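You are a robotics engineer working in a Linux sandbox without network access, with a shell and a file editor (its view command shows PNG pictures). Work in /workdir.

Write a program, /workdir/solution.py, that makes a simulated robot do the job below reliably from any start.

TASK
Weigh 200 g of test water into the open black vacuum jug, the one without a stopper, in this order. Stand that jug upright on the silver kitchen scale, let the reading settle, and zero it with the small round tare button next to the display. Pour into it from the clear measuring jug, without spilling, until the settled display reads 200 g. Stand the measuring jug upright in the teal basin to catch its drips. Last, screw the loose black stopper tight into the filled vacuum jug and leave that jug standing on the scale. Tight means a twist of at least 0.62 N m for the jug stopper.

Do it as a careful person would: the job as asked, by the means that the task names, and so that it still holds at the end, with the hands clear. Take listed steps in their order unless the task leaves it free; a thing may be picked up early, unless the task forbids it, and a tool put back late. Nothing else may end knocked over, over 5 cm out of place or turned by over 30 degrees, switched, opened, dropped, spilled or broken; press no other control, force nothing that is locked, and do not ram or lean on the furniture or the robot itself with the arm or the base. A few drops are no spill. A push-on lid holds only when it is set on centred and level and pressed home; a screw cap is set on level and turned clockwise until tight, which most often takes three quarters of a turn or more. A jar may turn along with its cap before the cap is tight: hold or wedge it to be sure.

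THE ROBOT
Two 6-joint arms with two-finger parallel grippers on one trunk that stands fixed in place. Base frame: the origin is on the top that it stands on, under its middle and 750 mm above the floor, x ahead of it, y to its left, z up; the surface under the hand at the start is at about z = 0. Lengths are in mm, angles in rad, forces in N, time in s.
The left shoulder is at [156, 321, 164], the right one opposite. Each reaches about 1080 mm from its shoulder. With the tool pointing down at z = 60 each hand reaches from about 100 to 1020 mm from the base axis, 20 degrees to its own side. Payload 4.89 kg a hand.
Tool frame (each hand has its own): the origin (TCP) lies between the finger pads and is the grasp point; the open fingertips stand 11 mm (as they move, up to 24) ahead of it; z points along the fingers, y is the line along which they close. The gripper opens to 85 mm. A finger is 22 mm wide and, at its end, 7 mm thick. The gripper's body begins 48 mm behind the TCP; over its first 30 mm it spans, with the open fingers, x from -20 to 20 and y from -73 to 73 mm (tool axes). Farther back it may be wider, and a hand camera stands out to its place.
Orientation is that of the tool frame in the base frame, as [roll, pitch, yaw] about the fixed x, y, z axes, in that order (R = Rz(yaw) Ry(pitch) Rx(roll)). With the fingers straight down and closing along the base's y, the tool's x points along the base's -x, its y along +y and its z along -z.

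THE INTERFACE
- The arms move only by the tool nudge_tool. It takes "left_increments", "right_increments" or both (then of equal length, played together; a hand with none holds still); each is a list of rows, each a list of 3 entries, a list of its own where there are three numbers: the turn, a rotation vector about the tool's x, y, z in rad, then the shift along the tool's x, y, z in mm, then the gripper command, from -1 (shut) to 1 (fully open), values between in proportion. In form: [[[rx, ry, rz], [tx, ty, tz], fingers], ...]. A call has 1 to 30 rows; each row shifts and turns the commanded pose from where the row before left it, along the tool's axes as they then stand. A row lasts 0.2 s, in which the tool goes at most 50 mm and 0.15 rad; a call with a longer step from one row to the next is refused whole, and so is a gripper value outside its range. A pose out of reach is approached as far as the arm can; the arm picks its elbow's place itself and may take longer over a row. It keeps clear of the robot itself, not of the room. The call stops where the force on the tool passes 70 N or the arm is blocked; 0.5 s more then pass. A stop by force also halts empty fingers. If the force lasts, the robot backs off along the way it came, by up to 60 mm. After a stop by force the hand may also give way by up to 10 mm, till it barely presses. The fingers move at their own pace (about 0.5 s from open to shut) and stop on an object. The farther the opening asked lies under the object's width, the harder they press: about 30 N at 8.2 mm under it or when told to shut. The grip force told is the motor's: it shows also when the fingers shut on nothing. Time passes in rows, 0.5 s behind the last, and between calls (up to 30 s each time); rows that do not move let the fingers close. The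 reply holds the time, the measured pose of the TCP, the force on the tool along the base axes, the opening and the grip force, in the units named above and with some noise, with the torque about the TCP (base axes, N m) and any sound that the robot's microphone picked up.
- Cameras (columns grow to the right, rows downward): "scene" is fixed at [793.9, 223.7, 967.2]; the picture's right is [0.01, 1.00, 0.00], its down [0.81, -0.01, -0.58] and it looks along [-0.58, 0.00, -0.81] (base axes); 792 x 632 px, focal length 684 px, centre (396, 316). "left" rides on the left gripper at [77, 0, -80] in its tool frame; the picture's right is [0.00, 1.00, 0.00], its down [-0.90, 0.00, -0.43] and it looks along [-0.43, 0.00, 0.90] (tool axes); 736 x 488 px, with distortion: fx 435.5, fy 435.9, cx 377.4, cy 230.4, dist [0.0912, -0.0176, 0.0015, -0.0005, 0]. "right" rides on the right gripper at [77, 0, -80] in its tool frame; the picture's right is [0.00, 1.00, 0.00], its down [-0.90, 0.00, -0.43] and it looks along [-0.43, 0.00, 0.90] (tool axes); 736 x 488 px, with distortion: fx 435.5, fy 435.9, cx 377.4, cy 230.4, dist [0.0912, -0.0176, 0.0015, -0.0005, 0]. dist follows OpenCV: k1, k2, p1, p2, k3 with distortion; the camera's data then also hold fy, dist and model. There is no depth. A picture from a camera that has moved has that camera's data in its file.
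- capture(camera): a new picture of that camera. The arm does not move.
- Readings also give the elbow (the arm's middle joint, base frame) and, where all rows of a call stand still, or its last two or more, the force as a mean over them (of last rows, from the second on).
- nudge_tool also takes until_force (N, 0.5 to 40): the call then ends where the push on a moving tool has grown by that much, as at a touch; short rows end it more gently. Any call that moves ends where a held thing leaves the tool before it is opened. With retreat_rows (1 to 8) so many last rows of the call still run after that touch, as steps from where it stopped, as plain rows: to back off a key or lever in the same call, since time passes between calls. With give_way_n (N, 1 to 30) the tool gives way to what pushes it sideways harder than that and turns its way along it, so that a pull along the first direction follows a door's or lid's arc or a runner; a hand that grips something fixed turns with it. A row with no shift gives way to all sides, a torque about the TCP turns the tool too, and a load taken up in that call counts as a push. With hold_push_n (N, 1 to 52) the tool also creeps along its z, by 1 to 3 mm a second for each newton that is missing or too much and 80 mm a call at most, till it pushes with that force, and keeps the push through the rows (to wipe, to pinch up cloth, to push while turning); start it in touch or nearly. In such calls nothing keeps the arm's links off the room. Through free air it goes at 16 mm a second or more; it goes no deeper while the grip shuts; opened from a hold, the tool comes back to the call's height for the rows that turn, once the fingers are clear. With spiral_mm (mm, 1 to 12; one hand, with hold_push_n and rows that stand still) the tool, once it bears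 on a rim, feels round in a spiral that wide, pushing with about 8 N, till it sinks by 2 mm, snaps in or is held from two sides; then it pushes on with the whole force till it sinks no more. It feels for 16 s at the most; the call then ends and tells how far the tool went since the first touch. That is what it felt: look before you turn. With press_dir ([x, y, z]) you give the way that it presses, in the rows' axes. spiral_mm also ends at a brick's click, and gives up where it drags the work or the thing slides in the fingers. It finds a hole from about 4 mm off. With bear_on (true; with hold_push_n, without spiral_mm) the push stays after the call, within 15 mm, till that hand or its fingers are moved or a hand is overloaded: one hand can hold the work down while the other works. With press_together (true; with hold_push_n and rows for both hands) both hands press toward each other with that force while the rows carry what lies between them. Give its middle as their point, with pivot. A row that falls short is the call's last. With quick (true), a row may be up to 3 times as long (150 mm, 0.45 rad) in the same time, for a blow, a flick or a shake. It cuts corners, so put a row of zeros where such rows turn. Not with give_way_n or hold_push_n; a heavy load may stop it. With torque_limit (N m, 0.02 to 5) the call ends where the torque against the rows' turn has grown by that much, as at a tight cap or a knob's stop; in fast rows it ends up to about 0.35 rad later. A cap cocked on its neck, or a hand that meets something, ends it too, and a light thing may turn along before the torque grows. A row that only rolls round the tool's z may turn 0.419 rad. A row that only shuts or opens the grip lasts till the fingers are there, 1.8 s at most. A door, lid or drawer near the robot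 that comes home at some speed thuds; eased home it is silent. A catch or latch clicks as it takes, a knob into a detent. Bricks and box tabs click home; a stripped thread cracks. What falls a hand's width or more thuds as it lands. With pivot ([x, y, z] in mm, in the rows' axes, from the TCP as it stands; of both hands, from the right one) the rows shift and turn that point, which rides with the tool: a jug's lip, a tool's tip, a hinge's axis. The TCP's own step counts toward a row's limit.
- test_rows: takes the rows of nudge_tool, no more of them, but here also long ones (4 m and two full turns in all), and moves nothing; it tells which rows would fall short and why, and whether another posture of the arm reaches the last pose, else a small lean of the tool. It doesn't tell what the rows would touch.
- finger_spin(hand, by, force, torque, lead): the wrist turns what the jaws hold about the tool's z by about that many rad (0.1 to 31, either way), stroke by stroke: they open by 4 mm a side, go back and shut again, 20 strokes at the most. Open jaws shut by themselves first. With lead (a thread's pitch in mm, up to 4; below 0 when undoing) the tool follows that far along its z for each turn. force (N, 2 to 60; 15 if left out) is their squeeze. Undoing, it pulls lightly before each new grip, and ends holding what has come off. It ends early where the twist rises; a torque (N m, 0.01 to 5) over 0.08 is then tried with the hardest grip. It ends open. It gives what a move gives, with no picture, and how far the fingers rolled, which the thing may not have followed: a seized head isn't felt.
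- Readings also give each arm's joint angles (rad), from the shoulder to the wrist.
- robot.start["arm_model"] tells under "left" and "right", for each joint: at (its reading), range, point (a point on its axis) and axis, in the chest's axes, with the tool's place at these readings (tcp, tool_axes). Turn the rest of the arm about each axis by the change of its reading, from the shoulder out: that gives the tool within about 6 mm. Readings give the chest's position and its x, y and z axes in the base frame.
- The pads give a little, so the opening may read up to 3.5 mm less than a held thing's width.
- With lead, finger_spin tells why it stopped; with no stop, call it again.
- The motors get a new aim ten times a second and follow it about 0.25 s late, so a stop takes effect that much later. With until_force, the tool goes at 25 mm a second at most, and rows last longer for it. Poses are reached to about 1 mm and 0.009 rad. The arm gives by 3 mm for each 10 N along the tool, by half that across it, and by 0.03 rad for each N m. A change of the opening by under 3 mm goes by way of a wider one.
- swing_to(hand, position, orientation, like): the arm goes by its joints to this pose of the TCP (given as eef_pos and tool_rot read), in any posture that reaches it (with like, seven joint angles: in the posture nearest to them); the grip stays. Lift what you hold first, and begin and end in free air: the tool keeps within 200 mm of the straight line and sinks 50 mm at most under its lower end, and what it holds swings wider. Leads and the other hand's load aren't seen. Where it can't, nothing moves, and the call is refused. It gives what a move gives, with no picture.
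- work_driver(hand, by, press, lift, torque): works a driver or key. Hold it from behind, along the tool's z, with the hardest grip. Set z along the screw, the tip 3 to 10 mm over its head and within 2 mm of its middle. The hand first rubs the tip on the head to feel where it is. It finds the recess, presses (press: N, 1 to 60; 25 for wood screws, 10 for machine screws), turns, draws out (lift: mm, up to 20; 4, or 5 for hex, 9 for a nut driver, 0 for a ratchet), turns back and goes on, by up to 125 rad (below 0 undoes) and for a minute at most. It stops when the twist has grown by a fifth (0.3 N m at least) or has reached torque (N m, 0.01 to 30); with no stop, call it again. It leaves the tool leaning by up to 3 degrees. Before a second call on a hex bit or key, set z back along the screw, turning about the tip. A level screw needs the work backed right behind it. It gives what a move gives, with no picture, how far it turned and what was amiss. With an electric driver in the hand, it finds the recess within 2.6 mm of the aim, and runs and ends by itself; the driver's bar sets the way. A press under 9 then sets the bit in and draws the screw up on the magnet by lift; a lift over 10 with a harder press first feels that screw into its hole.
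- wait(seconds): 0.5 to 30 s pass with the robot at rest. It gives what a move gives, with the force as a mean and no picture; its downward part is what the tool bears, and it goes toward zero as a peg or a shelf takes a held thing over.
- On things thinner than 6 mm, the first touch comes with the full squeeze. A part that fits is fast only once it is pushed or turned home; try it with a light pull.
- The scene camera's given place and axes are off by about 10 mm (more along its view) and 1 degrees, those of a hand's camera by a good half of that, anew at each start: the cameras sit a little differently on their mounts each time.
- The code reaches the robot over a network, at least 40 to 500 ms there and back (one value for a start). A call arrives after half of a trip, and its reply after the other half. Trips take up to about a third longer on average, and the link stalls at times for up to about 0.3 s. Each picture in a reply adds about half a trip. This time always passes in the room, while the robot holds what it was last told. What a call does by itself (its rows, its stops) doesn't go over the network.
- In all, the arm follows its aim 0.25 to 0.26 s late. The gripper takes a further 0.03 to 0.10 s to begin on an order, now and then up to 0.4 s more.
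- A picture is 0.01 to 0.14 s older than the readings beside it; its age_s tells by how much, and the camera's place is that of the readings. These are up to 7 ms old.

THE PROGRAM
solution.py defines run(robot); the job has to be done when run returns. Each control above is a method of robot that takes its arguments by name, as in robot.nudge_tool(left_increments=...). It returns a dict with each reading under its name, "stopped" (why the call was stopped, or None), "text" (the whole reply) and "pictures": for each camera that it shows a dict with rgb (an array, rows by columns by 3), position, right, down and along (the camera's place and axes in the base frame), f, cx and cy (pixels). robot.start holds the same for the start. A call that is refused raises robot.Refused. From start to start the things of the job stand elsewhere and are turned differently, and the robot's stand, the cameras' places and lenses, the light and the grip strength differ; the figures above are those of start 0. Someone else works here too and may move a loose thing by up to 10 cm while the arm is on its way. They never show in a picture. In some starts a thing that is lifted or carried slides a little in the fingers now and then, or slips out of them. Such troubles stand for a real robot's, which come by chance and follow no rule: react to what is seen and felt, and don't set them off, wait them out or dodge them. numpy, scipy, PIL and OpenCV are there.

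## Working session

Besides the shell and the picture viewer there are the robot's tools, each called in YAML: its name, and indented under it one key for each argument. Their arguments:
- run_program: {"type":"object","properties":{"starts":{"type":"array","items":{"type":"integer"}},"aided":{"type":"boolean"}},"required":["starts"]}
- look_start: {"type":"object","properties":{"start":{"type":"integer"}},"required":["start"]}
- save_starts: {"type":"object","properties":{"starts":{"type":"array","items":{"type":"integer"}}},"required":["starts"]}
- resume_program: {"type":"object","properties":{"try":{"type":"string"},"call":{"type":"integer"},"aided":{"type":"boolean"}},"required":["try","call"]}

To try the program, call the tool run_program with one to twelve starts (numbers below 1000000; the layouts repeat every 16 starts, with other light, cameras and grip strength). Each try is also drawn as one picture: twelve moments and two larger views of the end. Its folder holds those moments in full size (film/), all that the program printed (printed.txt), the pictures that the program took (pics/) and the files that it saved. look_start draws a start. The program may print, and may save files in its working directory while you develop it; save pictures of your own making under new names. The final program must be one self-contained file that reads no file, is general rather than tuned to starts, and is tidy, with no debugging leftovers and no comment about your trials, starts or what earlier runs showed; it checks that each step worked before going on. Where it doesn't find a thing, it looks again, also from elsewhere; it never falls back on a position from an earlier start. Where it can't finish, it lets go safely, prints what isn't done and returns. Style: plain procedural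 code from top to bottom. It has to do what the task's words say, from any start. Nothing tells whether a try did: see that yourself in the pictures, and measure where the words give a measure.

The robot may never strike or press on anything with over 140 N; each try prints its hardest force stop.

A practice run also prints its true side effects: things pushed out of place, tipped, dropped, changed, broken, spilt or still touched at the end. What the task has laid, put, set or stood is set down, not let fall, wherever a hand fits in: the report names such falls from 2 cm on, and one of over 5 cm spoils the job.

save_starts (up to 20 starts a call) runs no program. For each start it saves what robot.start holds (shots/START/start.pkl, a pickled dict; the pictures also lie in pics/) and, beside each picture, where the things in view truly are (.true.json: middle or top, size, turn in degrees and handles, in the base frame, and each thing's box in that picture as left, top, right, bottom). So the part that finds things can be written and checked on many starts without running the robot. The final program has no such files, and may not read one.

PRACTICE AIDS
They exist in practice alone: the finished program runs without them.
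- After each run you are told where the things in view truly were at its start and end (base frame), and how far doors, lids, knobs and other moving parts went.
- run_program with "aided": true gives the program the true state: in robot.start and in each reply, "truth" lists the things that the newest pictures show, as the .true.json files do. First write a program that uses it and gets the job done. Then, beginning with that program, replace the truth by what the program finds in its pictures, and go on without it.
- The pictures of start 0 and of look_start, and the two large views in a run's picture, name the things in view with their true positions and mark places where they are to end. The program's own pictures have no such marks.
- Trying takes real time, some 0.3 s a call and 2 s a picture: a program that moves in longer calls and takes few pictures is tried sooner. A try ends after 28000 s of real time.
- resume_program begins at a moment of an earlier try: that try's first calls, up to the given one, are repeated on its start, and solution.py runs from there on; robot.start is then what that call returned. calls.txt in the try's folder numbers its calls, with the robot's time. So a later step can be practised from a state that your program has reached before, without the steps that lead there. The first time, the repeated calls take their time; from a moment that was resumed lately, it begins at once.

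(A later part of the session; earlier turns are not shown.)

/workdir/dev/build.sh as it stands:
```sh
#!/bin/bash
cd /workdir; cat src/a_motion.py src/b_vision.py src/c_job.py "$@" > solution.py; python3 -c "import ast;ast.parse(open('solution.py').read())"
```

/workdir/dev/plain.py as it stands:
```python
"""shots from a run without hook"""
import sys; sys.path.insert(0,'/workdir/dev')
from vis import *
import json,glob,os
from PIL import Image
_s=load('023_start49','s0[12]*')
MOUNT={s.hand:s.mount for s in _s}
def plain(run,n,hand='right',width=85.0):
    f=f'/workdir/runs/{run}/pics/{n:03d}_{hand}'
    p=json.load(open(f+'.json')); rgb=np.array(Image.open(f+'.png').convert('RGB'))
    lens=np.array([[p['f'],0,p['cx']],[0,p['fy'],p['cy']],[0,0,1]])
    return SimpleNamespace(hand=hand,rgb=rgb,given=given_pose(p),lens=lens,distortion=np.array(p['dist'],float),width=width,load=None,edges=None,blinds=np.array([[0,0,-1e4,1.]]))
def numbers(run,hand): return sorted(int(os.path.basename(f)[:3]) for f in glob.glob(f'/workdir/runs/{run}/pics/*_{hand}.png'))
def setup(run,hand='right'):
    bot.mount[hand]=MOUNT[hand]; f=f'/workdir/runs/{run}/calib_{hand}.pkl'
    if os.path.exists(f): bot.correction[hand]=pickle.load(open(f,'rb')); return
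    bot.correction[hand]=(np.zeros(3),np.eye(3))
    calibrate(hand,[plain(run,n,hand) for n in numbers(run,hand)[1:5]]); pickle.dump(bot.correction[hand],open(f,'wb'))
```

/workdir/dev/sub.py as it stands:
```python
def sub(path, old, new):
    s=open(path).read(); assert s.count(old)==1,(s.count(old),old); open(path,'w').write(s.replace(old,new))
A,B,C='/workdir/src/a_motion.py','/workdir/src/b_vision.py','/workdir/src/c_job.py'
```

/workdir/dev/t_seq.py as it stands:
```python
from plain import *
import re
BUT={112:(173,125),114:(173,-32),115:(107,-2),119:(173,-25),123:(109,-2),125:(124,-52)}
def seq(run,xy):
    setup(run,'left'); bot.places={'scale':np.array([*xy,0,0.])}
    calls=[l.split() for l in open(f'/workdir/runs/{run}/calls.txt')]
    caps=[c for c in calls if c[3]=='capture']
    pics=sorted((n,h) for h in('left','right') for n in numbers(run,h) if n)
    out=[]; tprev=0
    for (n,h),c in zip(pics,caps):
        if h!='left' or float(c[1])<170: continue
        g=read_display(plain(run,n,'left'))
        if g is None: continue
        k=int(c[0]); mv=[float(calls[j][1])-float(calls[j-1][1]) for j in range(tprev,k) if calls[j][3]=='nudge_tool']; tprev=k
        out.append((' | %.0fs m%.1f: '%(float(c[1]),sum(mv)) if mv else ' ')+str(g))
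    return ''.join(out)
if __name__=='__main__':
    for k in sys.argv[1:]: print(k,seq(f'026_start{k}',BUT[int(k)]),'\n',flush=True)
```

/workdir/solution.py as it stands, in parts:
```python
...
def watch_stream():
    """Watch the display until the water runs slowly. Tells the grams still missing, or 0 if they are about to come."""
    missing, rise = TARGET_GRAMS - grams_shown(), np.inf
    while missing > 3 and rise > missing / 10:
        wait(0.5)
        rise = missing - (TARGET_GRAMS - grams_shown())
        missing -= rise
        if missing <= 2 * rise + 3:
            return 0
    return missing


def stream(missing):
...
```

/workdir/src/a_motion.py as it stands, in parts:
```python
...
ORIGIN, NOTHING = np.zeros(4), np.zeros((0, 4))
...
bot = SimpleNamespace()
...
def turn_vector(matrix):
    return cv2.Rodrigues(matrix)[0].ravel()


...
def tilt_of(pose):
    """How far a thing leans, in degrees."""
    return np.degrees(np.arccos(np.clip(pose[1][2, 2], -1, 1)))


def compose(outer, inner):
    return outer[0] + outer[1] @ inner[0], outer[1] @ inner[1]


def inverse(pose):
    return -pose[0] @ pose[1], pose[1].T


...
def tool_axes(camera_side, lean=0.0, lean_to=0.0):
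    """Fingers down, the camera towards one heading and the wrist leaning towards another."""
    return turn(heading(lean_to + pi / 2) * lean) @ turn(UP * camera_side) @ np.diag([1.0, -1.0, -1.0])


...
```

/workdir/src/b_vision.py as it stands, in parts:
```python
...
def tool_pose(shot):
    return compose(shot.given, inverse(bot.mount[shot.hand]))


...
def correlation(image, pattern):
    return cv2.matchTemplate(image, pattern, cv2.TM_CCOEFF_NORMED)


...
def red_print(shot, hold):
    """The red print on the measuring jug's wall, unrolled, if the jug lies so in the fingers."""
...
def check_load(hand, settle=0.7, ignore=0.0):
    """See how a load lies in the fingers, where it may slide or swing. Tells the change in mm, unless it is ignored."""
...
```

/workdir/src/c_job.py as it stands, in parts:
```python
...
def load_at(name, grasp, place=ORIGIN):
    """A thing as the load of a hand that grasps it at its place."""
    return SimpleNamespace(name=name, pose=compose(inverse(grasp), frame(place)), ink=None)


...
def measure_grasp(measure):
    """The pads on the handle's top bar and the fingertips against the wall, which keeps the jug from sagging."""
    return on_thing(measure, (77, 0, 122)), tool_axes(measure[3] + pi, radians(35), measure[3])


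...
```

run_program:
  starts: [150,151,155,157]
  aided: false

```text
start 150: the program ran to its end; ended at 960 s after 676 calls; force stops 0; side effects: none; picture: runs/034_start150/film.png
truly, at the start (base frame, mm): vacuum jug middle [371.0, 322.0, 100.0], turned 24.0 degrees; kitchen scale pan top [258.0, 93.0, 18.0], turned -90.0 degrees; kitchen scale tare button middle [173.0, 41.0, 19.0], slid to -0.0 (shut 0.0, open 2.0); measuring jug middle [412.0, -194.0, 73.0], turned -97.0 degrees; basin top [460.0, 73.0, 4.0], turned -90.0 degrees; tester head middle [537.0, 580.0, 394.0], slid to 0.0 (shut 0.0, open 107.0); red main switch middle [579.0, -402.0, 81.0], turned to 90.0 degrees (shut 0.0, open 90.0); green start button middle [579.0, -458.0, 75.0], slid to -0.0 (shut 0.0, open 4.0); rubber stamp middle [600.0, -247.0, 39.0], turned -90.0 degrees; red stop button middle [579.0, -502.0, 75.0], slid to -0.0 (shut 0.0, open 4.0); jug base middle [240.0, -207.0, 90.0], turned 78.0 degrees
truly, at the end (base frame, mm): vacuum jug middle [279.0, 99.0, 118.0], turned 178.0 degrees; kitchen scale tare button middle [173.0, 41.0, 19.0], slid to -0.0 (shut 0.0, open 2.0); measuring jug middle [461.0, 67.0, 77.0], turned -90.0 degrees; jug stopper middle [260.0, 99.0, 219.0], turned -24.0 degrees; kitchen scale middle [240.0, 93.0, 9.0], turned -90.0 degrees; red main switch middle [579.0, -402.0, 81.0], turned to 90.0 degrees (shut 0.0, open 90.0)
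truly, parts that move: kitchen scale tare button slides from 0 (shut) to 2 (open) mm: -0 at the start, -0 to 1.6 on the way, -0 at the end; tester head slides from 0 (shut) to 107 (open) mm: 0 at the start, 0 to 0 on the way, 0 at the end; red main switch turns from 0 (shut) to 90 (open) degrees: 90 at the start, 90 to 90 on the way, 90 at the end; green start button slides from 0 (shut) to 4 (open) mm: -0 at the start, -0 to -0 on the way, -0 at the end; red stop button slides from 0 (shut) to 4 (open) mm: -0 at the start, -0 to -0 on the way, -0 at the end; pressure screw turns from 0 (shut) to 180 (open) degrees: -0 at the start, -0 to -0 on the way, -0 at the end
The job is done.

start 151: the program ran to its end; ended at 694 s after 511 calls; force stops 0; side effects: none; picture: runs/034_start151/film.png
truly, at the start (base frame, mm): vacuum jug middle [481.0, 290.0, 100.0], turned -174.0 degrees; kitchen scale pan top [258.0, 27.0, 18.0], turned -90.0 degrees; kitchen scale tare button middle [173.0, -25.0, 19.0], slid to -0.0 (shut 0.0, open 2.0); measuring jug middle [420.0, -238.0, 73.0], turned -90.0 degrees; basin top [460.0, 7.0, 4.0], turned -90.0 degrees; tester head middle [537.0, 480.0, 394.0], slid to 0.0 (shut 0.0, open 107.0); limit switch plunger middle [600.0, 425.0, 265.0], slid to -0.0 (shut 0.0, open 8.0); plastic basin middle [460.0, 7.0, 28.0], turned -90.0 degrees; batch card middle [600.0, -43.0, 0.0], turned -87.0 degrees; ink pad middle [600.0, -203.0, 8.0], turned -90.0 degrees; jug base middle [240.0, -273.0, 90.0], turned 78.0 degrees; pressure screw middle [240.0, -273.0, 81.0], turned to -0.0 degrees (shut 0.0, open 180.0)
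truly, at the end (base frame, mm): vacuum jug middle [283.0, 32.0, 118.0], turned 179.0 degrees; kitchen scale tare button middle [173.0, -25.0, 19.0], slid to -0.0 (shut 0.0, open 2.0); measuring jug middle [460.0, 5.0, 77.0], turned -90.0 degrees; jug stopper middle [264.0, 33.0, 219.0], turned -27.0 degrees; kitchen scale middle [240.0, 27.0, 9.0], turned -90.0 degrees
truly, parts that move: kitchen scale tare button slides from 0 (shut) to 2 (open) mm: -0 at the start, -0 to 1.5 on the way, -0 at the end; tester head slides from 0 (shut) to 107 (open) mm: 0 at the start, 0 to 0 on the way, 0 at the end; limit switch plunger slides from 0 (shut) to 8 (open) mm: -0 at the start, -0 to -0 on the way, -0 at the end; pressure screw turns from 0 (shut) to 180 (open) degrees: -0 at the start, -0 to -0 on the way, -0 at the end; red main switch turns from 0 (shut) to 90 (open) degrees: 90 at the start, 90 to 90 on the way, 90 at the end; belt speed dial turns from 0 (shut) to 90 (open) degrees: 0 at the start, 0 to 0 on the way, 0 at the end
The job is done.

start 155: the program ran to its end; ended at 933 s after 603 calls; force stops 0; side effects: none; picture: runs/034_start155/film.png
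truly, at the start (base frame, mm): vacuum jug middle [235.0, 305.0, 100.0], turned 111.0 degrees; kitchen scale pan top [194.0, 50.0, 18.0], turned -90.0 degrees; kitchen scale tare button middle [109.0, -2.0, 19.0], slid to -0.0 (shut 0.0, open 2.0); measuring jug middle [357.0, -235.0, 73.0], turned -87.0 degrees; basin top [411.0, 9.0, 4.0], turned -87.0 degrees; plastic basin middle [411.0, 9.0, 28.0], turned -87.0 degrees; tester head middle [537.0, 580.0, 394.0], slid to 0.0 (shut 0.0, open 107.0); batch card middle [536.0, -20.0, 0.0], turned -87.0 degrees; sticker middle [561.0, 132.0, 4.0], turned -90.0 degrees; sticker middle [561.0, 180.0, 4.0], turned -90.0 degrees; label board middle [561.0, 180.0, 2.0], turned -90.0 degrees; sticker middle [561.0, 228.0, 4.0], turned -90.0 degrees
truly, at the end (base frame, mm): vacuum jug middle [216.0, 55.0, 118.0], turned 179.0 degrees; kitchen scale tare button middle [109.0, -2.0, 19.0], slid to -0.0 (shut 0.0, open 2.0); measuring jug middle [409.0, 8.0, 77.0], turned -92.0 degrees; basin top [411.0, 9.0, 4.0], turned -87.0 degrees; jug stopper middle [197.0, 56.0, 218.0], turned -29.0 degrees; kitchen scale middle [176.0, 50.0, 9.0], turned -90.0 degrees; red main switch middle [579.0, -402.0, 81.0], turned to 90.0 degrees (shut 0.0, open 90.0); rubber stamp middle [536.0, -290.0, 39.0], turned -90.0 degrees
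truly, parts that move: kitchen scale tare button slides from 0 (shut) to 2 (open) mm: -0 at the start, -0 to 1.7 on the way, -0 at the end; tester head slides from 0 (shut) to 107 (open) mm: 0 at the start, 0 to 0 on the way, 0 at the end; red main switch turns from 0 (shut) to 90 (open) degrees: 90 at the start, 90 to 90 on the way, 90 at the end; pressure screw turns from 0 (shut) to 180 (open) degrees: 0 at the start, 0 to 0 on the way, 0 at the end; spray bottle trigger turns from 0 (shut) to 20 (open) degrees: -0 at the start, -0 to -0 on the way, -0 at the end; green start button slides from 0 (shut) to 4 (open) mm: -0 at the start, -0 to -0 on the way, -0 at the end; red stop button slides from 0 (shut) to 4 (open) mm: -0 at the start, -0 to -0 on the way, -0 at the end
Trying to set the stopper into the vacuum jug: the right arm was stopped on its way (stopped in row 9 (right hand): the held thing left the tool; the commanded pose is now the measured one).
The job is done.

start 157: the program ran to its end; ended at 980 s after 628 calls; force stops 0; side effects: none; picture: runs/034_start157/film.png
truly, at the start (base frame, mm): vacuum jug middle [233.0, 218.0, 100.0], turned 6.0 degrees; kitchen scale pan top [209.0, 0.0, 18.0], turned -90.0 degrees; kitchen scale tare button middle [124.0, -52.0, 19.0], slid to -0.0 (shut 0.0, open 2.0); measuring jug middle [371.0, -265.0, 73.0], turned -90.0 degrees; basin top [411.0, -20.0, 4.0], turned -90.0 degrees; red main switch middle [579.0, -452.0, 81.0], turned to 90.0 degrees (shut 0.0, open 90.0); tester head middle [537.0, 530.0, 394.0], slid to 0.0 (shut 0.0, open 107.0); rubber stamp middle [551.0, -340.0, 39.0], turned -90.0 degrees; green start button middle [579.0, -508.0, 75.0], slid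 to -0.0 (shut 0.0, open 4.0); ink pad middle [551.0, -230.0, 8.0], turned -90.0 degrees
truly, at the end (base frame, mm): vacuum jug middle [231.0, 8.0, 118.0], turned -180.0 degrees; kitchen scale tare button middle [124.0, -52.0, 19.0], slid to -0.0 (shut 0.0, open 2.0); measuring jug middle [409.0, -23.0, 77.0], turned -90.0 degrees; basin top [411.0, -20.0, 4.0], turned -90.0 degrees; jug stopper middle [212.0, 8.0, 219.0], turned -27.0 degrees; kitchen scale middle [191.0, 0.0, 9.0], turned -90.0 degrees
truly, parts that move: kitchen scale tare button slides from 0 (shut) to 2 (open) mm: -0 at the start, -0 to 1.6 on the way, -0 at the end; red main switch turns from 0 (shut) to 90 (open) degrees: 90 at the start, 90 to 90 on the way, 90 at the end; tester head slides from 0 (shut) to 107 (open) mm: 0 at the start, 0 to 0 on the way, 0 at the end; green start button slides from 0 (shut) to 4 (open) mm: -0 at the start, -0 to -0 on the way, -0 at the end; pressure screw turns from 0 (shut) to 180 (open) degrees: -0 at the start, -0 to -0 on the way, -0 at the end; red stop button slides from 0 (shut) to 4 (open) mm: -0 at the start, -0 to -0 on the way, -0 at the end
Trying to stand the vacuum jug on the scale: the left arm was stopped on its way (stopped in row 16 (left hand): the held thing left the tool; the commanded pose is now the measured one).
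Trying to stand the vacuum jug on the scale: the vacuum jug has been moved.
The job is done.
```

```bash
cd /workdir; cat > dev/t_seq2.py <<'EOF'
from t_seq import *
import sys
B={150:(173,41),151:(173,-25),155:(109,-2),157:(124,-52)}
for k,xy in B.items(): print(k,seq(f'034_start{k}',xy),'\n',flush=True)
EOF
cd dev; time python3 t_seq2.py
```

```text
150  | 195s m-817.6: 464 464 464 464 | 213s m10.7: 464 | 241s m18.0: 0 0 0 0 | 268s m15.4: 0 0 0 0 | 316s m26.7: 0 0 | 330s m6.1: 0 0 0 | 336s m2.8: 0 0 | 341s m2.7: 0 0 | 346s m2.6: 7 17 | 350s m2.5: 39 55 65 | 356s m2.8: 92 110 119 126 | 364s m2.5: 145 157 165 170 175 178 180 | 375s m2.1: 182 186 189 191 191 | 384s m2.3: 188 188 188 | 392s m4.4: 188 189 | 395s m1.4: 191 191 | 399s m2.3: 192 192 192 | 410s m6.5: 194 194 194 | 420s m6.2: 195 195 195 | 430s m5.8: 197 197 197 | 440s m6.1: 197 197 197 | 449s m5.0: 197 197 197 | 458s m4.9: 197 197 197 | 467s m4.8: 197 197 197 | 476s m4.8: 197 197 197 | 485s m4.9: 197 197 197 | 494s m5.4: 198 198 198 | 503s m5.0: 198 198 198 | 512s m5.0: 198 198 198 | 521s m5.0: 199 199 199 | 530s m4.6: 199 199 199 | 538s m4.6: 199 199 199 | 547s m4.6: 199 199 199 | 556s m5.1: 199 199 199 | 565s m4.3: 199 199 199 | 574s m4.9: 199 199 199 | 584s m5.9: 199 199 199 | 592s m4.3: 199 199 199 | 600s m4.3: 199 199 199 | 608s m4.2: 199 199 199 | 617s m4.3: 199 199 199 | 625s m4.2: 199 199 199 | 633s m4.2: 199 199 199 | 643s m5.4: 199 199 199 | 651s m4.0: 199 199 199 | 660s m5.4: 199 199 199 | 668s m4.2: 199 199 199 | 676s m3.9: 199 199 199 | 685s m4.5: 199 199 199 | 694s m4.5: 199 199 199 | 702s m4.6: 199 199 199 | 711s m4.5: 199 199 199 | 719s m4.6: 200 200 200 | 730s m6.7: 200 200 200 

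151  | 174s m-563.7: 464 464 464 464 | 189s m9.9: 464 | 215s m16.5: 0 0 0 0 | 266s m36.3: 0 0 0 0 | 310s m25.0: 0 0 | 325s m6.9: 0 0 0 | 330s m2.3: 0 0 | 334s m2.5: 0 0 | 338s m2.5: 0 10 | 342s m2.6: 31 41 | 346s m2.5: 70 86 95 | 351s m2.5: 124 140 149 157 161 165 168 | 360s m1.7: 172 177 182 185 187 189 190 | 368s m1.3: 191 193 | 371s m2.0: 191 191 191 | 381s m6.3: 191 191 191 | 390s m6.4: 193 193 193 | 400s m6.8: 194 194 194 | 409s m6.3: 196 196 196 | 418s m5.6: 196 196 196 | 427s m5.6: 196 196 196 | 436s m5.6: 198 198 198 | 443s m4.8: 199 199 199 | 451s m4.4: 199 199 199 | 458s m4.2: 199 199 199 | 466s m4.3: 199 199 199 | 473s m4.3: 200 200 200 | 482s m6.4: 200 200 200 

155  | 191s m-791.9: 464 464 464 464 | 232s m26.6: 0 0 0 0 | 296s m44.9: 0 0 0 0 | 342s m26.6: 0 0 | 356s m6.8: 0 0 0 | 363s m2.7: 0 0 | 369s m4.0: 0 0 | 373s m2.6: 2 10 | 378s m2.6: 31 43 | 383s m2.7: 78 98 109 117 | 390s m2.7: 138 152 160 166 170 173 175 | 401s m1.7: 178 181 184 187 189 190 | 410s m1.5: 191 193 | 414s m2.2: 191 191 191 | 424s m6.3: 192 192 192 | 435s m6.5: 192 192 192 | 446s m6.9: 194 194 194 | 456s m6.5: 195 195 195 | 467s m6.0: 197 197 197 | 476s m5.1: 197 197 197 | 485s m5.2: 198 198 198 | 494s m4.9: 198 198 198 | 502s m4.9: 199 199 199 | 511s m4.4: 199 199 199 | 519s m4.5: 199 199 199 | 528s m4.5: 199 199 199 | 536s m4.6: 199 199 199 | 545s m4.5: 200 200 200 | 555s m6.4: 200 200 200 | 701s m97.5: 200 

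157  | 222s m-811.1: 0 | 239s m13.9: 0 | 266s m23.8: 0 | 273s m4.5: 0 | 278s m2.9: 0 | 305s m20.3: 0 | 403s m66.3: 464 | 421s m13.6: 464 | 447s m23.4: 464 | 454s m4.4: 464 | 459s m2.8: 464 | 464s m2.8: 464 | 513s m27.3: 464 | 526s m10.5: 464 464 464 464 | 545s m12.2: 464 | 568s m15.2: 0 0 0 0 | 629s m44.0: 0 0 0 0 | 682s m31.1: 0 0 | 697s m7.5: 0 0 0 | 704s m2.6: 0 0 | 708s m2.7: 0 0 | 713s m2.6: 0 6 | 717s m2.7: 26 42 51 | 723s m2.5: 78 94 103 | 728s m2.5: 121 118 | 734s m3.9: 152 174 | 738s m2.1: 186 186 186 | 746s m4.2: 189 195 | 750s m2.1: 200 200 200 | 760s m6.8: 200 200 200 | 978s m168.2: 234 

real	0m27.739s
user	0m26.905s
sys	0m1.492s
```

View /workdir/runs/034_start155/film.png

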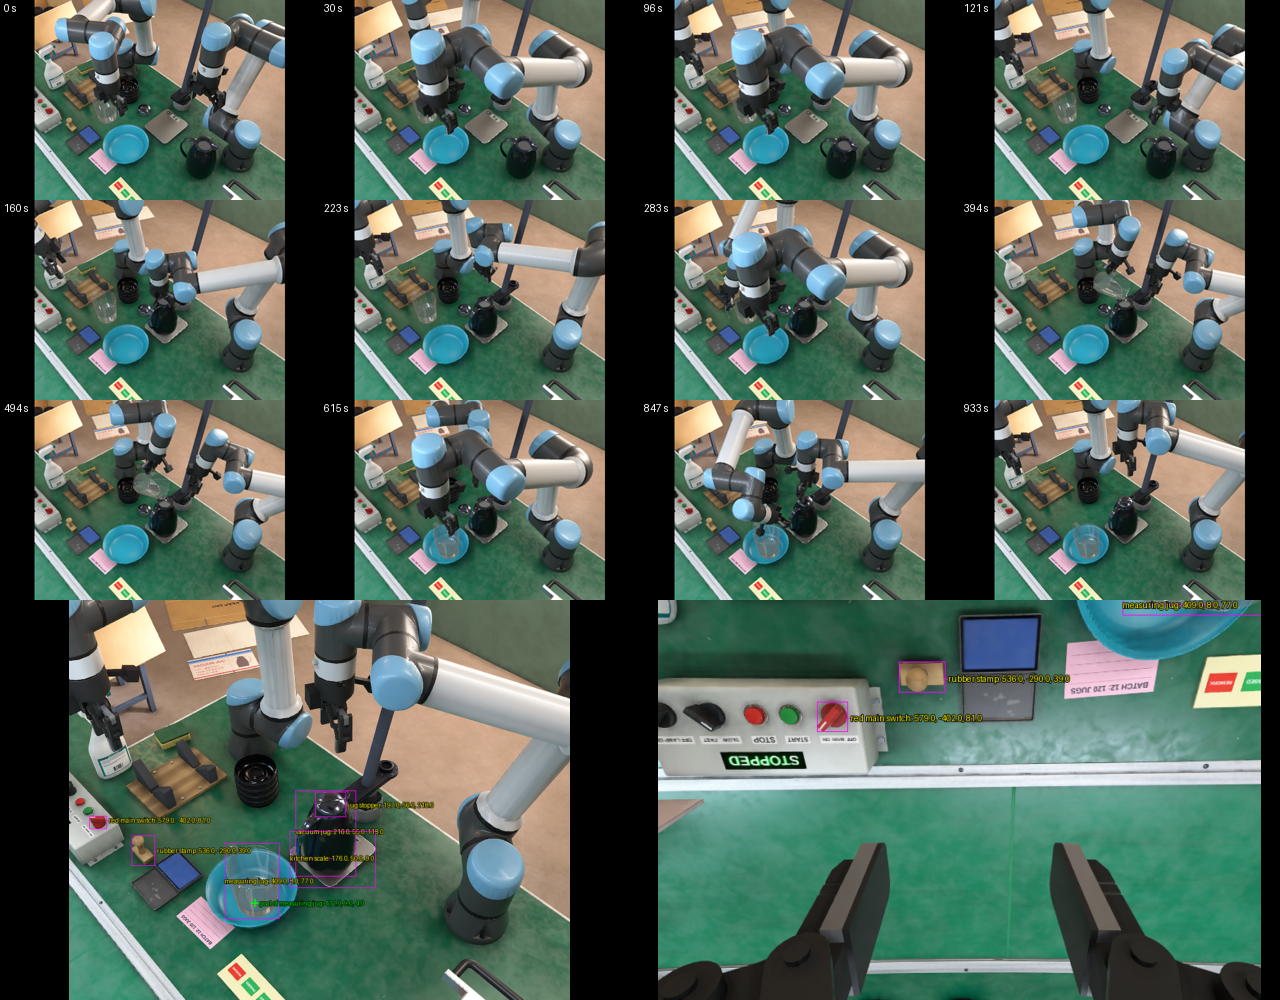

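View /workdir/runs/034_start157/film.png

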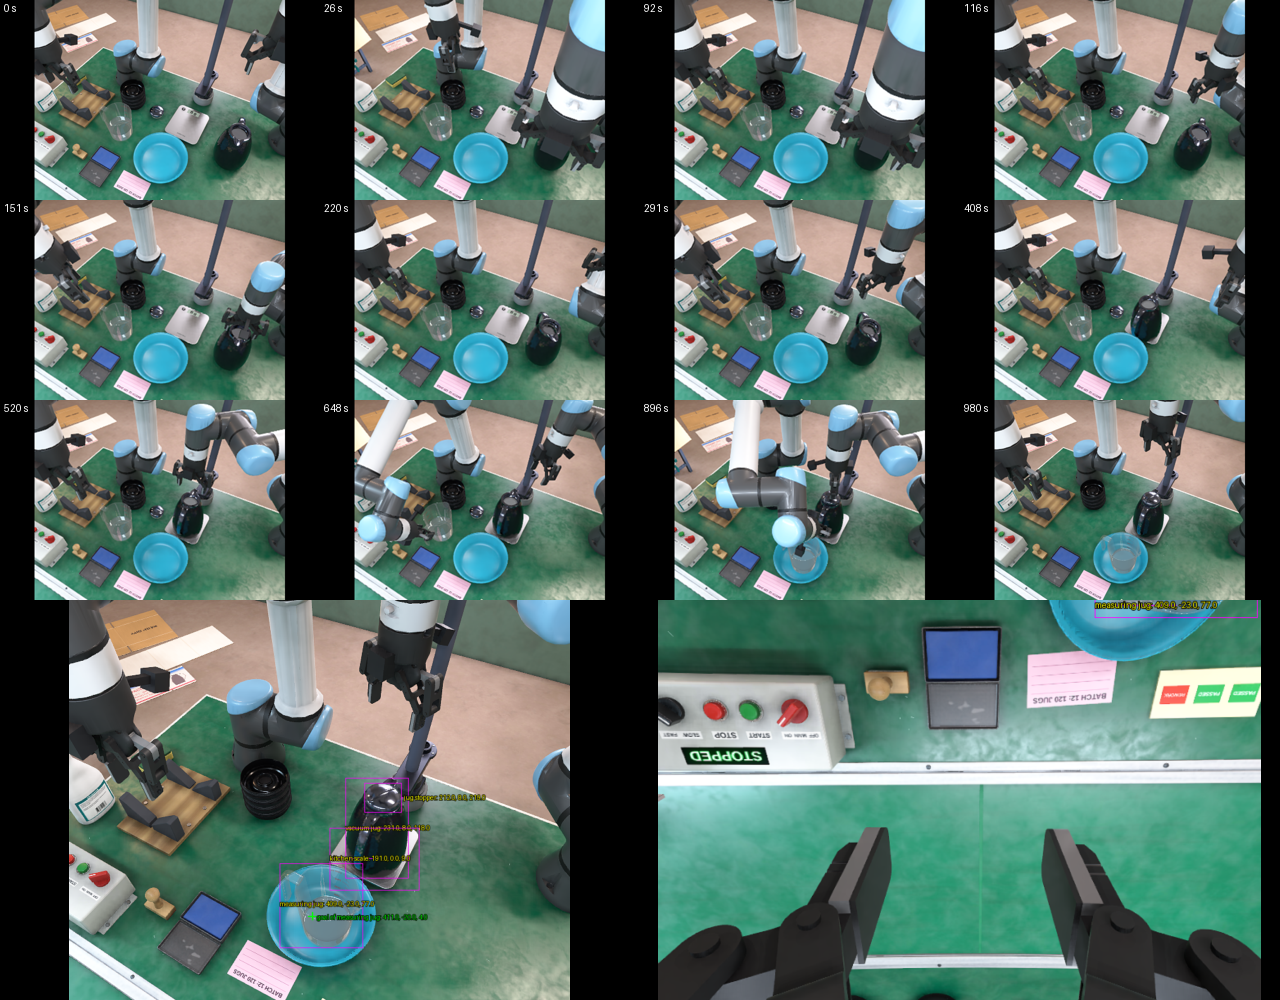

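```bash
cd /workdir/dev; cat t_chain.py; cat plain.py; cat t_seq.py; sed -n 1,5p ../runs/034_start150/calls.txt
```

```text
"""the new check_load over all pictures of a run in which the measuring jug is held"""
from t_creep import *
import vis, plain as PL
def pitch(p): return np.degrees(turn_vector(nominal[1].T@p[1])[1])
def lowest(P): return carried(P,ring(48.5,0,5))[:,2].min()
for key in sys.argv[1:]:
    run=[k for k in B if k.endswith(key)][0]; setup(run,'right')
    R=pickle.load(open(f'/workdir/runs/{run}/creep.pkl','rb')); TR={o[0]:o[3] for o in pickle.load(open(f'/workdir/runs/{run}/track.pkl','rb'))[0]}
    ns=numbers(run,'right'); z=lambda n:tool_pose(plain(run,n))[0][2]
    k=ns.index(R[0][0])
    while z(ns[k])>200: k-=1
    L=bot.load={'right':SimpleNamespace(name='measure',pose=nominal,ink=None)}; L=L['right']; out=[]; d=[]; tt=[]
    for n in ns[k:]:
        s=plain(run,n,'right',21.); s.ink=None; vis.look=lambda *a:s; old=L.ink; t=time.time()
        try: c=check_load('right')
        except Setback: break
        tt.append(time.time()-t)
        q=correlation(*(cv2.GaussianBlur(i,(0,0),1) for i in (red_print(s,L.pose),L.ink)))[0,0]
        if n in TR: d.append(pitch(L.pose)-TR[n])
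        if n not in TR or old is not L.ink: out.append('%.1f/%s'%(pitch(L.pose),'FIT' if old is not L.ink else '%.0f'%(100*q))+('(low %.0f)'%lowest(compose(tool_pose(s),L.pose)) if z(n)<180 else ''))
        elif n==R[-1][0]: out.append('..%.0f..'%(100*q))
    print(key,' '.join(out),'\n    diff to track',' '.join('%.2f'%(x-d[0]) for x in d),' time %.1f'%np.median(tt),flush=True)
"""shots from a run without hook"""
import sys; sys.path.insert(0,'/workdir/dev')
from vis import *
import json,glob,os
from PIL import Image
_s=load('023_start49','s0[12]*')
MOUNT={s.hand:s.mount for s in _s}
def plain(run,n,hand='right',width=85.0):
    f=f'/workdir/runs/{run}/pics/{n:03d}_{hand}'
    p=json.load(open(f+'.json')); rgb=np.array(Image.open(f+'.png').convert('RGB'))
    lens=np.array([[p['f'],0,p['cx']],[0,p['fy'],p['cy']],[0,0,1]])
    return SimpleNamespace(hand=hand,rgb=rgb,given=given_pose(p),lens=lens,distortion=np.array(p['dist'],float),width=width,load=None,edges=None,blinds=np.array([[0,0,-1e4,1.]]))
def numbers(run,hand): return sorted(int(os.path.basename(f)[:3]) for f in glob.glob(f'/workdir/runs/{run}/pics/*_{hand}.png'))
def setup(run,hand='right'):
    bot.mount[hand]=MOUNT[hand]; f=f'/workdir/runs/{run}/calib_{hand}.pkl'
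    if os.path.exists(f): bot.correction[hand]=pickle.load(open(f,'rb')); return
    bot.correction[hand]=(np.zeros(3),np.eye(3))
    calibrate(hand,[plain(run,n,hand) for n in numbers(run,hand)[1:5]]); pickle.dump(bot.correction[hand],open(f,'wb'))
from plain import *
import re
BUT={112:(173,125),114:(173,-32),115:(107,-2),119:(173,-25),123:(109,-2),125:(124,-52)}
def seq(run,xy):
    setup(run,'left'); bot.places={'scale':np.array([*xy,0,0.])}
    calls=[l.split() for l in open(f'/workdir/runs/{run}/calls.txt')]
    caps=[c for c in calls if c[3]=='capture']
    pics=sorted((n,h) for h in('left','right') for n in numbers(run,h) if n)
    out=[]; tprev=0
    for (n,h),c in zip(pics,caps):
        if h!='left' or float(c[1])<170: continue
        g=read_display(plain(run,n,'left'))
        if g is None: continue
        k=int(c[0]); mv=[float(calls[j][1])-float(calls[j-1][1]) for j in range(tprev,k) if calls[j][3]=='nudge_tool']; tprev=k
        out.append((' | %.0fs m%.1f: '%(float(c[1]),sum(mv)) if mv else ' ')+str(g))
    return ''.join(out)
if __name__=='__main__':
    for k in sys.argv[1:]: print(k,seq(f'026_start{k}',BUT[int(k)]),'\n',flush=True)
1 3.7 s nudge_tool
2 6.0 s nudge_tool
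3 6.1 s test_rows
4 8.4 s nudge_tool
5 9.8 s wait
```

```bash
cd /workdir/dev; cat > t_chain2.py <<'EOF'
"""replay check_load over the right pictures in which the measuring jug is held"""
from plain import *
import vis, time
nominal=load_at('measure',measure_grasp(ORIGIN),ORIGIN).pose if 'load_at' in globals() else None
if nominal is None:
    g=(np.array([77.,0,122]),tool_axes(pi,radians(35),0)); nominal=inverse(g)
def pitch(p): return np.degrees(turn_vector(nominal[1].T@p[1])[1])
for run in sys.argv[1:]:
    setup(run,'right')
    calls=[l.split() for l in open(f'/workdir/runs/{run}/calls.txt')]
    caps=[c for c in calls if c[3]=='capture']
    pics=sorted((n,h) for h in('left','right') for n in numbers(run,h) if n)
    T={n:float(c[1]) for (n,h),c in zip(pics,caps)}
    ns=numbers(run,'right')[1:]; P=lambda n:compose(tool_pose(plain(run,n)),nominal)
    ks=[k for k,n in enumerate(ns) if 38<tilt_of(P(n))<75 and 180<P(n)[0][2]<300 and abs(P(n)[1][0,2])<.45]
    k=[k for k in ks if k+1 in ks and k+2 in ks][0]
    while tool_pose(plain(run,ns[k]))[0][2]>200: k-=1
    L=bot.load={'right':SimpleNamespace(name='measure',pose=nominal,ink=None)}; L=L['right']; out=[]
    for n in ns[k:]:
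        s=plain(run,n,'right',21.); s.ink=None; vis.look=lambda *a:s; old=L.ink
        try: c=check_load('right')
        except Setback: break
        q=correlation(*(cv2.GaussianBlur(i,(0,0),1) for i in (red_print(s,L.pose),L.ink)))[0,0]
        out.append('%.0fs %.2f/%s t%.2f'%(T[n],pitch(L.pose),'FIT' if old is not L.ink else '%.0f'%(100*q),tilt_of(compose(tool_pose(s),L.pose))))
    print(run,' | '.join(out),'\n',flush=True)
EOF
(python3 t_chain2.py 034_start150 034_start151 > /tmp/c1.txt 2>&1 & python3 t_chain2.py 034_start157 034_start155 > /tmp/c2.txt 2>&1; wait); cat /tmp/c1.txt /tmp/c2.txt
```

```text
034_start150 304s 1.64/FIT t1.15 | 314s 1.64/88 t19.82 | 333s 1.54/90 t46.92 | 338s 1.54/90 t49.26 | 343s 1.55/88 t51.89 | 348s 1.51/87 t54.26 | 354s 1.52/88 t56.53 | 361s 1.58/87 t59.33 | 373s 1.58/89 t61.20 | 388s 1.64/89 t56.92 | 394s 1.61/89 t62.21 | 403s 1.66/89 t57.24 | 414s 1.69/89 t57.37 | 424s 1.71/89 t57.24 | 434s 3.68/86 t55.27 | 444s 3.68/86 t57.41 | 453s 3.72/86 t57.41 | 462s 3.72/86 t57.47 | 471s 3.70/85 t57.43 | 480s 3.72/86 t57.42 | 488s 3.76/86 t57.31 | 498s 3.76/85 t57.52 | 507s 3.75/85 t57.49 | 516s 3.79/85 t57.53 | 525s 3.79/85 t57.47 | 534s 3.98/85 t56.96 | 542s 3.96/86 t57.37 | 551s 5.76/83 t55.21 | 560s 5.64/83 t57.59 | 568s 5.63/83 t57.39 | 577s 8.47/76 t54.67 | 587s 8.41/77 t57.49 | 596s 8.45/77 t57.28 | 604s 8.42/77 t57.36 | 612s 8.46/77 t57.38 | 621s 8.44/77 t57.37 | 629s 8.45/76 t57.44 | 637s 10.28/72 t55.62 | 647s 10.26/73 t57.41 | 655s 12.08/72 t55.50 | 664s 12.15/72 t57.29 | 672s 12.23/72 t57.41 | 680s 12.23/72 t57.16 | 689s 12.31/72 t57.34 | 697s 12.41/72 t57.37 | 706s 12.43/72 t57.37 | 714s 12.43/72 t57.13 | 735s 9.98/76 t22.46 | 744s 9.62/74 t0.26 | 745s 9.62/74 t0.26 | 760s 9.44/72 t0.47 

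034_start151 298s 0.75/FIT t0.87 | 308s 0.62/95 t20.04 | 328s 0.84/91 t47.14 | 331s 0.88/91 t49.52 | 335s 0.76/89 t52.30 | 339s 0.88/89 t54.76 | 343s 0.87/89 t57.08 | 348s 0.95/90 t59.49 | 358s 1.20/87 t61.84 | 367s 1.30/86 t62.80 | 374s 1.39/89 t58.27 | 384s 1.59/89 t57.99 | 393s 1.78/89 t58.14 | 403s 1.99/89 t58.22 | 412s 2.23/89 t58.12 | 421s 2.40/89 t58.20 | 430s 2.78/89 t58.07 | 439s 2.89/89 t58.12 | 446s 3.15/89 t58.29 | 454s 3.32/88 t58.12 | 461s 3.46/88 t58.17 | 468s 3.61/88 t58.37 | 487s 3.87/94 t20.01 | 495s 1.71/89 t2.64 | 496s 1.72/90 t2.64 | 508s 1.78/89 t0.65 

034_start157 661s 1.05/FIT t1.03 | 680s -2.96/91 t23.64 | 701s -2.99/94 t46.65 | 705s -2.94/94 t49.24 | 710s -2.95/93 t51.49 | 714s -2.95/93 t53.96 | 720s -2.93/93 t56.72 | 726s -2.85/93 t59.01 | 730s 0.76/95 t57.97 | 742s 0.86/95 t58.41 | 765s 0.82/92 t20.05 | 772s 0.64/88 t0.04 | 772s 0.63/88 t0.03 | 783s 0.72/96 t0.79 

034_start155 326s 1.30/FIT t1.36 | 340s -5.63/95 t27.54 | 360s -9.00/89 t51.02 | 365s -5.50/90 t45.94 | 371s -5.54/90 t51.63 | 375s -5.54/91 t54.29 | 380s -5.52/90 t56.45 | 387s -5.40/91 t59.18 | 399s -5.18/92 t61.32 | 409s -5.14/91 t62.11 | 418s -5.04/90 t57.66 | 428s -5.00/90 t57.28 | 439s -4.95/90 t57.60 | 450s -4.96/90 t57.44 | 460s -4.88/90 t57.43 | 470s -4.86/90 t57.50 | 480s -4.79/90 t57.76 | 489s -4.70/90 t57.63 | 498s -4.62/90 t57.48 | 506s -4.56/90 t57.57 | 515s -4.50/90 t57.56 | 523s -4.38/90 t57.51 | 532s -4.22/91 t57.43 | 540s -3.97/91 t57.34 | 560s -3.92/95 t20.64 | 567s -12.21/86 t9.08 | 567s -12.27/86 t9.13 | 582s -12.11/91 t1.80 
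```

```bash
cd /workdir; cat > /tmp/e3.py <<'EOF'
exec(open('/workdir/dev/sub.py').read())
sub(C,'''        if missing <= 2 * rise + 3:
            return 0
''','''        if missing <= 2 * rise + 3:
            # The faster the water still runs, the farther the jug is past the brink.
            bot.brink -= max(0, rise - 2) / 8
            return 0
''')
EOF
python3 /tmp/e3.py; awk 'length>120{print FILENAME": "FNR}' src/*.py; bash dev/build.sh; python3 dev/fake.py 0 | cut -c1-200; cd /workdir; cp solution.py dev/solution_035.py; diff dev/solution_034.py solution.py; sed -n '/^def re_aim/,/^def pour()/p' solution.py
```

```text
== 0 5s zero_scale 41 21 | The job is done. | 277 493s end TIGHT {}
1497a1498,1499
>             # The faster the water still runs, the farther the jug is past the brink.
>             bot.brink -= max(0, rise - 2) / 8
def re_aim():
    """Make up for how the measuring jug has crept in the fingers. After a slide, stay a little short of running."""
    if check_load("right", 0) > SLIDE:
        bot.brink -= 0.5
        bot.tilt = min(bot.tilt, bot.brink)
    pose = pouring_pose(bot.load["right"], bot.towards, bot.tilt)
    if np.linalg.norm(pose[0] - bot.aim["right"][0]) > 2:
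        move("right", pose, speed=8, spin_speed=0.03)


def watch_stream():
    """Watch the display until the water runs slowly. Tells the grams still missing, or 0 if they are about to come."""
    missing, rise = TARGET_GRAMS - grams_shown(), np.inf
    while missing > 3 and rise > missing / 10:
        wait(0.5)
        rise = missing - (TARGET_GRAMS - grams_shown())
        missing -= rise
        if missing <= 2 * rise + 3:
            # The faster the water still runs, the farther the jug is past the brink.
            bot.brink -= max(0, rise - 2) / 8
            return 0
    return missing


def stream(missing):
    """Tip further in steps that shrink with what is missing, until only the last grams are."""
    for _ in range(40):
        if missing <= LAST_GRAMS or bot.brink > STEEPEST_TILT:
            return
        re_aim()
        bot.brink += np.clip(0.6 * missing / GRAMS_A_DEGREE, 0.25, 2.5)
        tip_to(bot.brink, 0.6)
        missing = watch_stream()


def dose():
    """Pour most of the water in a stream and the rest in ever shorter dashes, letting the display settle after each."""
    missing, dry_dashes = TARGET_GRAMS - settled_grams(), 0
    for _ in range(100):
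        if missing <= 0:
            return
        if bot.brink > STEEPEST_TILT:
            break
        if missing > LAST_GRAMS:
            stream(missing)
            bot.brink -= 0.2
            tip_to(bot.brink - 5)
        else:
            re_aim()
            tip_to(bot.brink, back_after=min(2 * missing - 2, 12))
        before, missing = missing, TARGET_GRAMS - settled_grams()
        dry_dashes = 0 if missing < before else dry_dashes + 1
        if before - missing < before / 4:
            bot.brink += min(0.03 + 0.004 * dry_dashes, 0.1) * min(missing, 4)
    raise Setback(f"the display does not rise above {TARGET_GRAMS - missing} g")


def pour():
```

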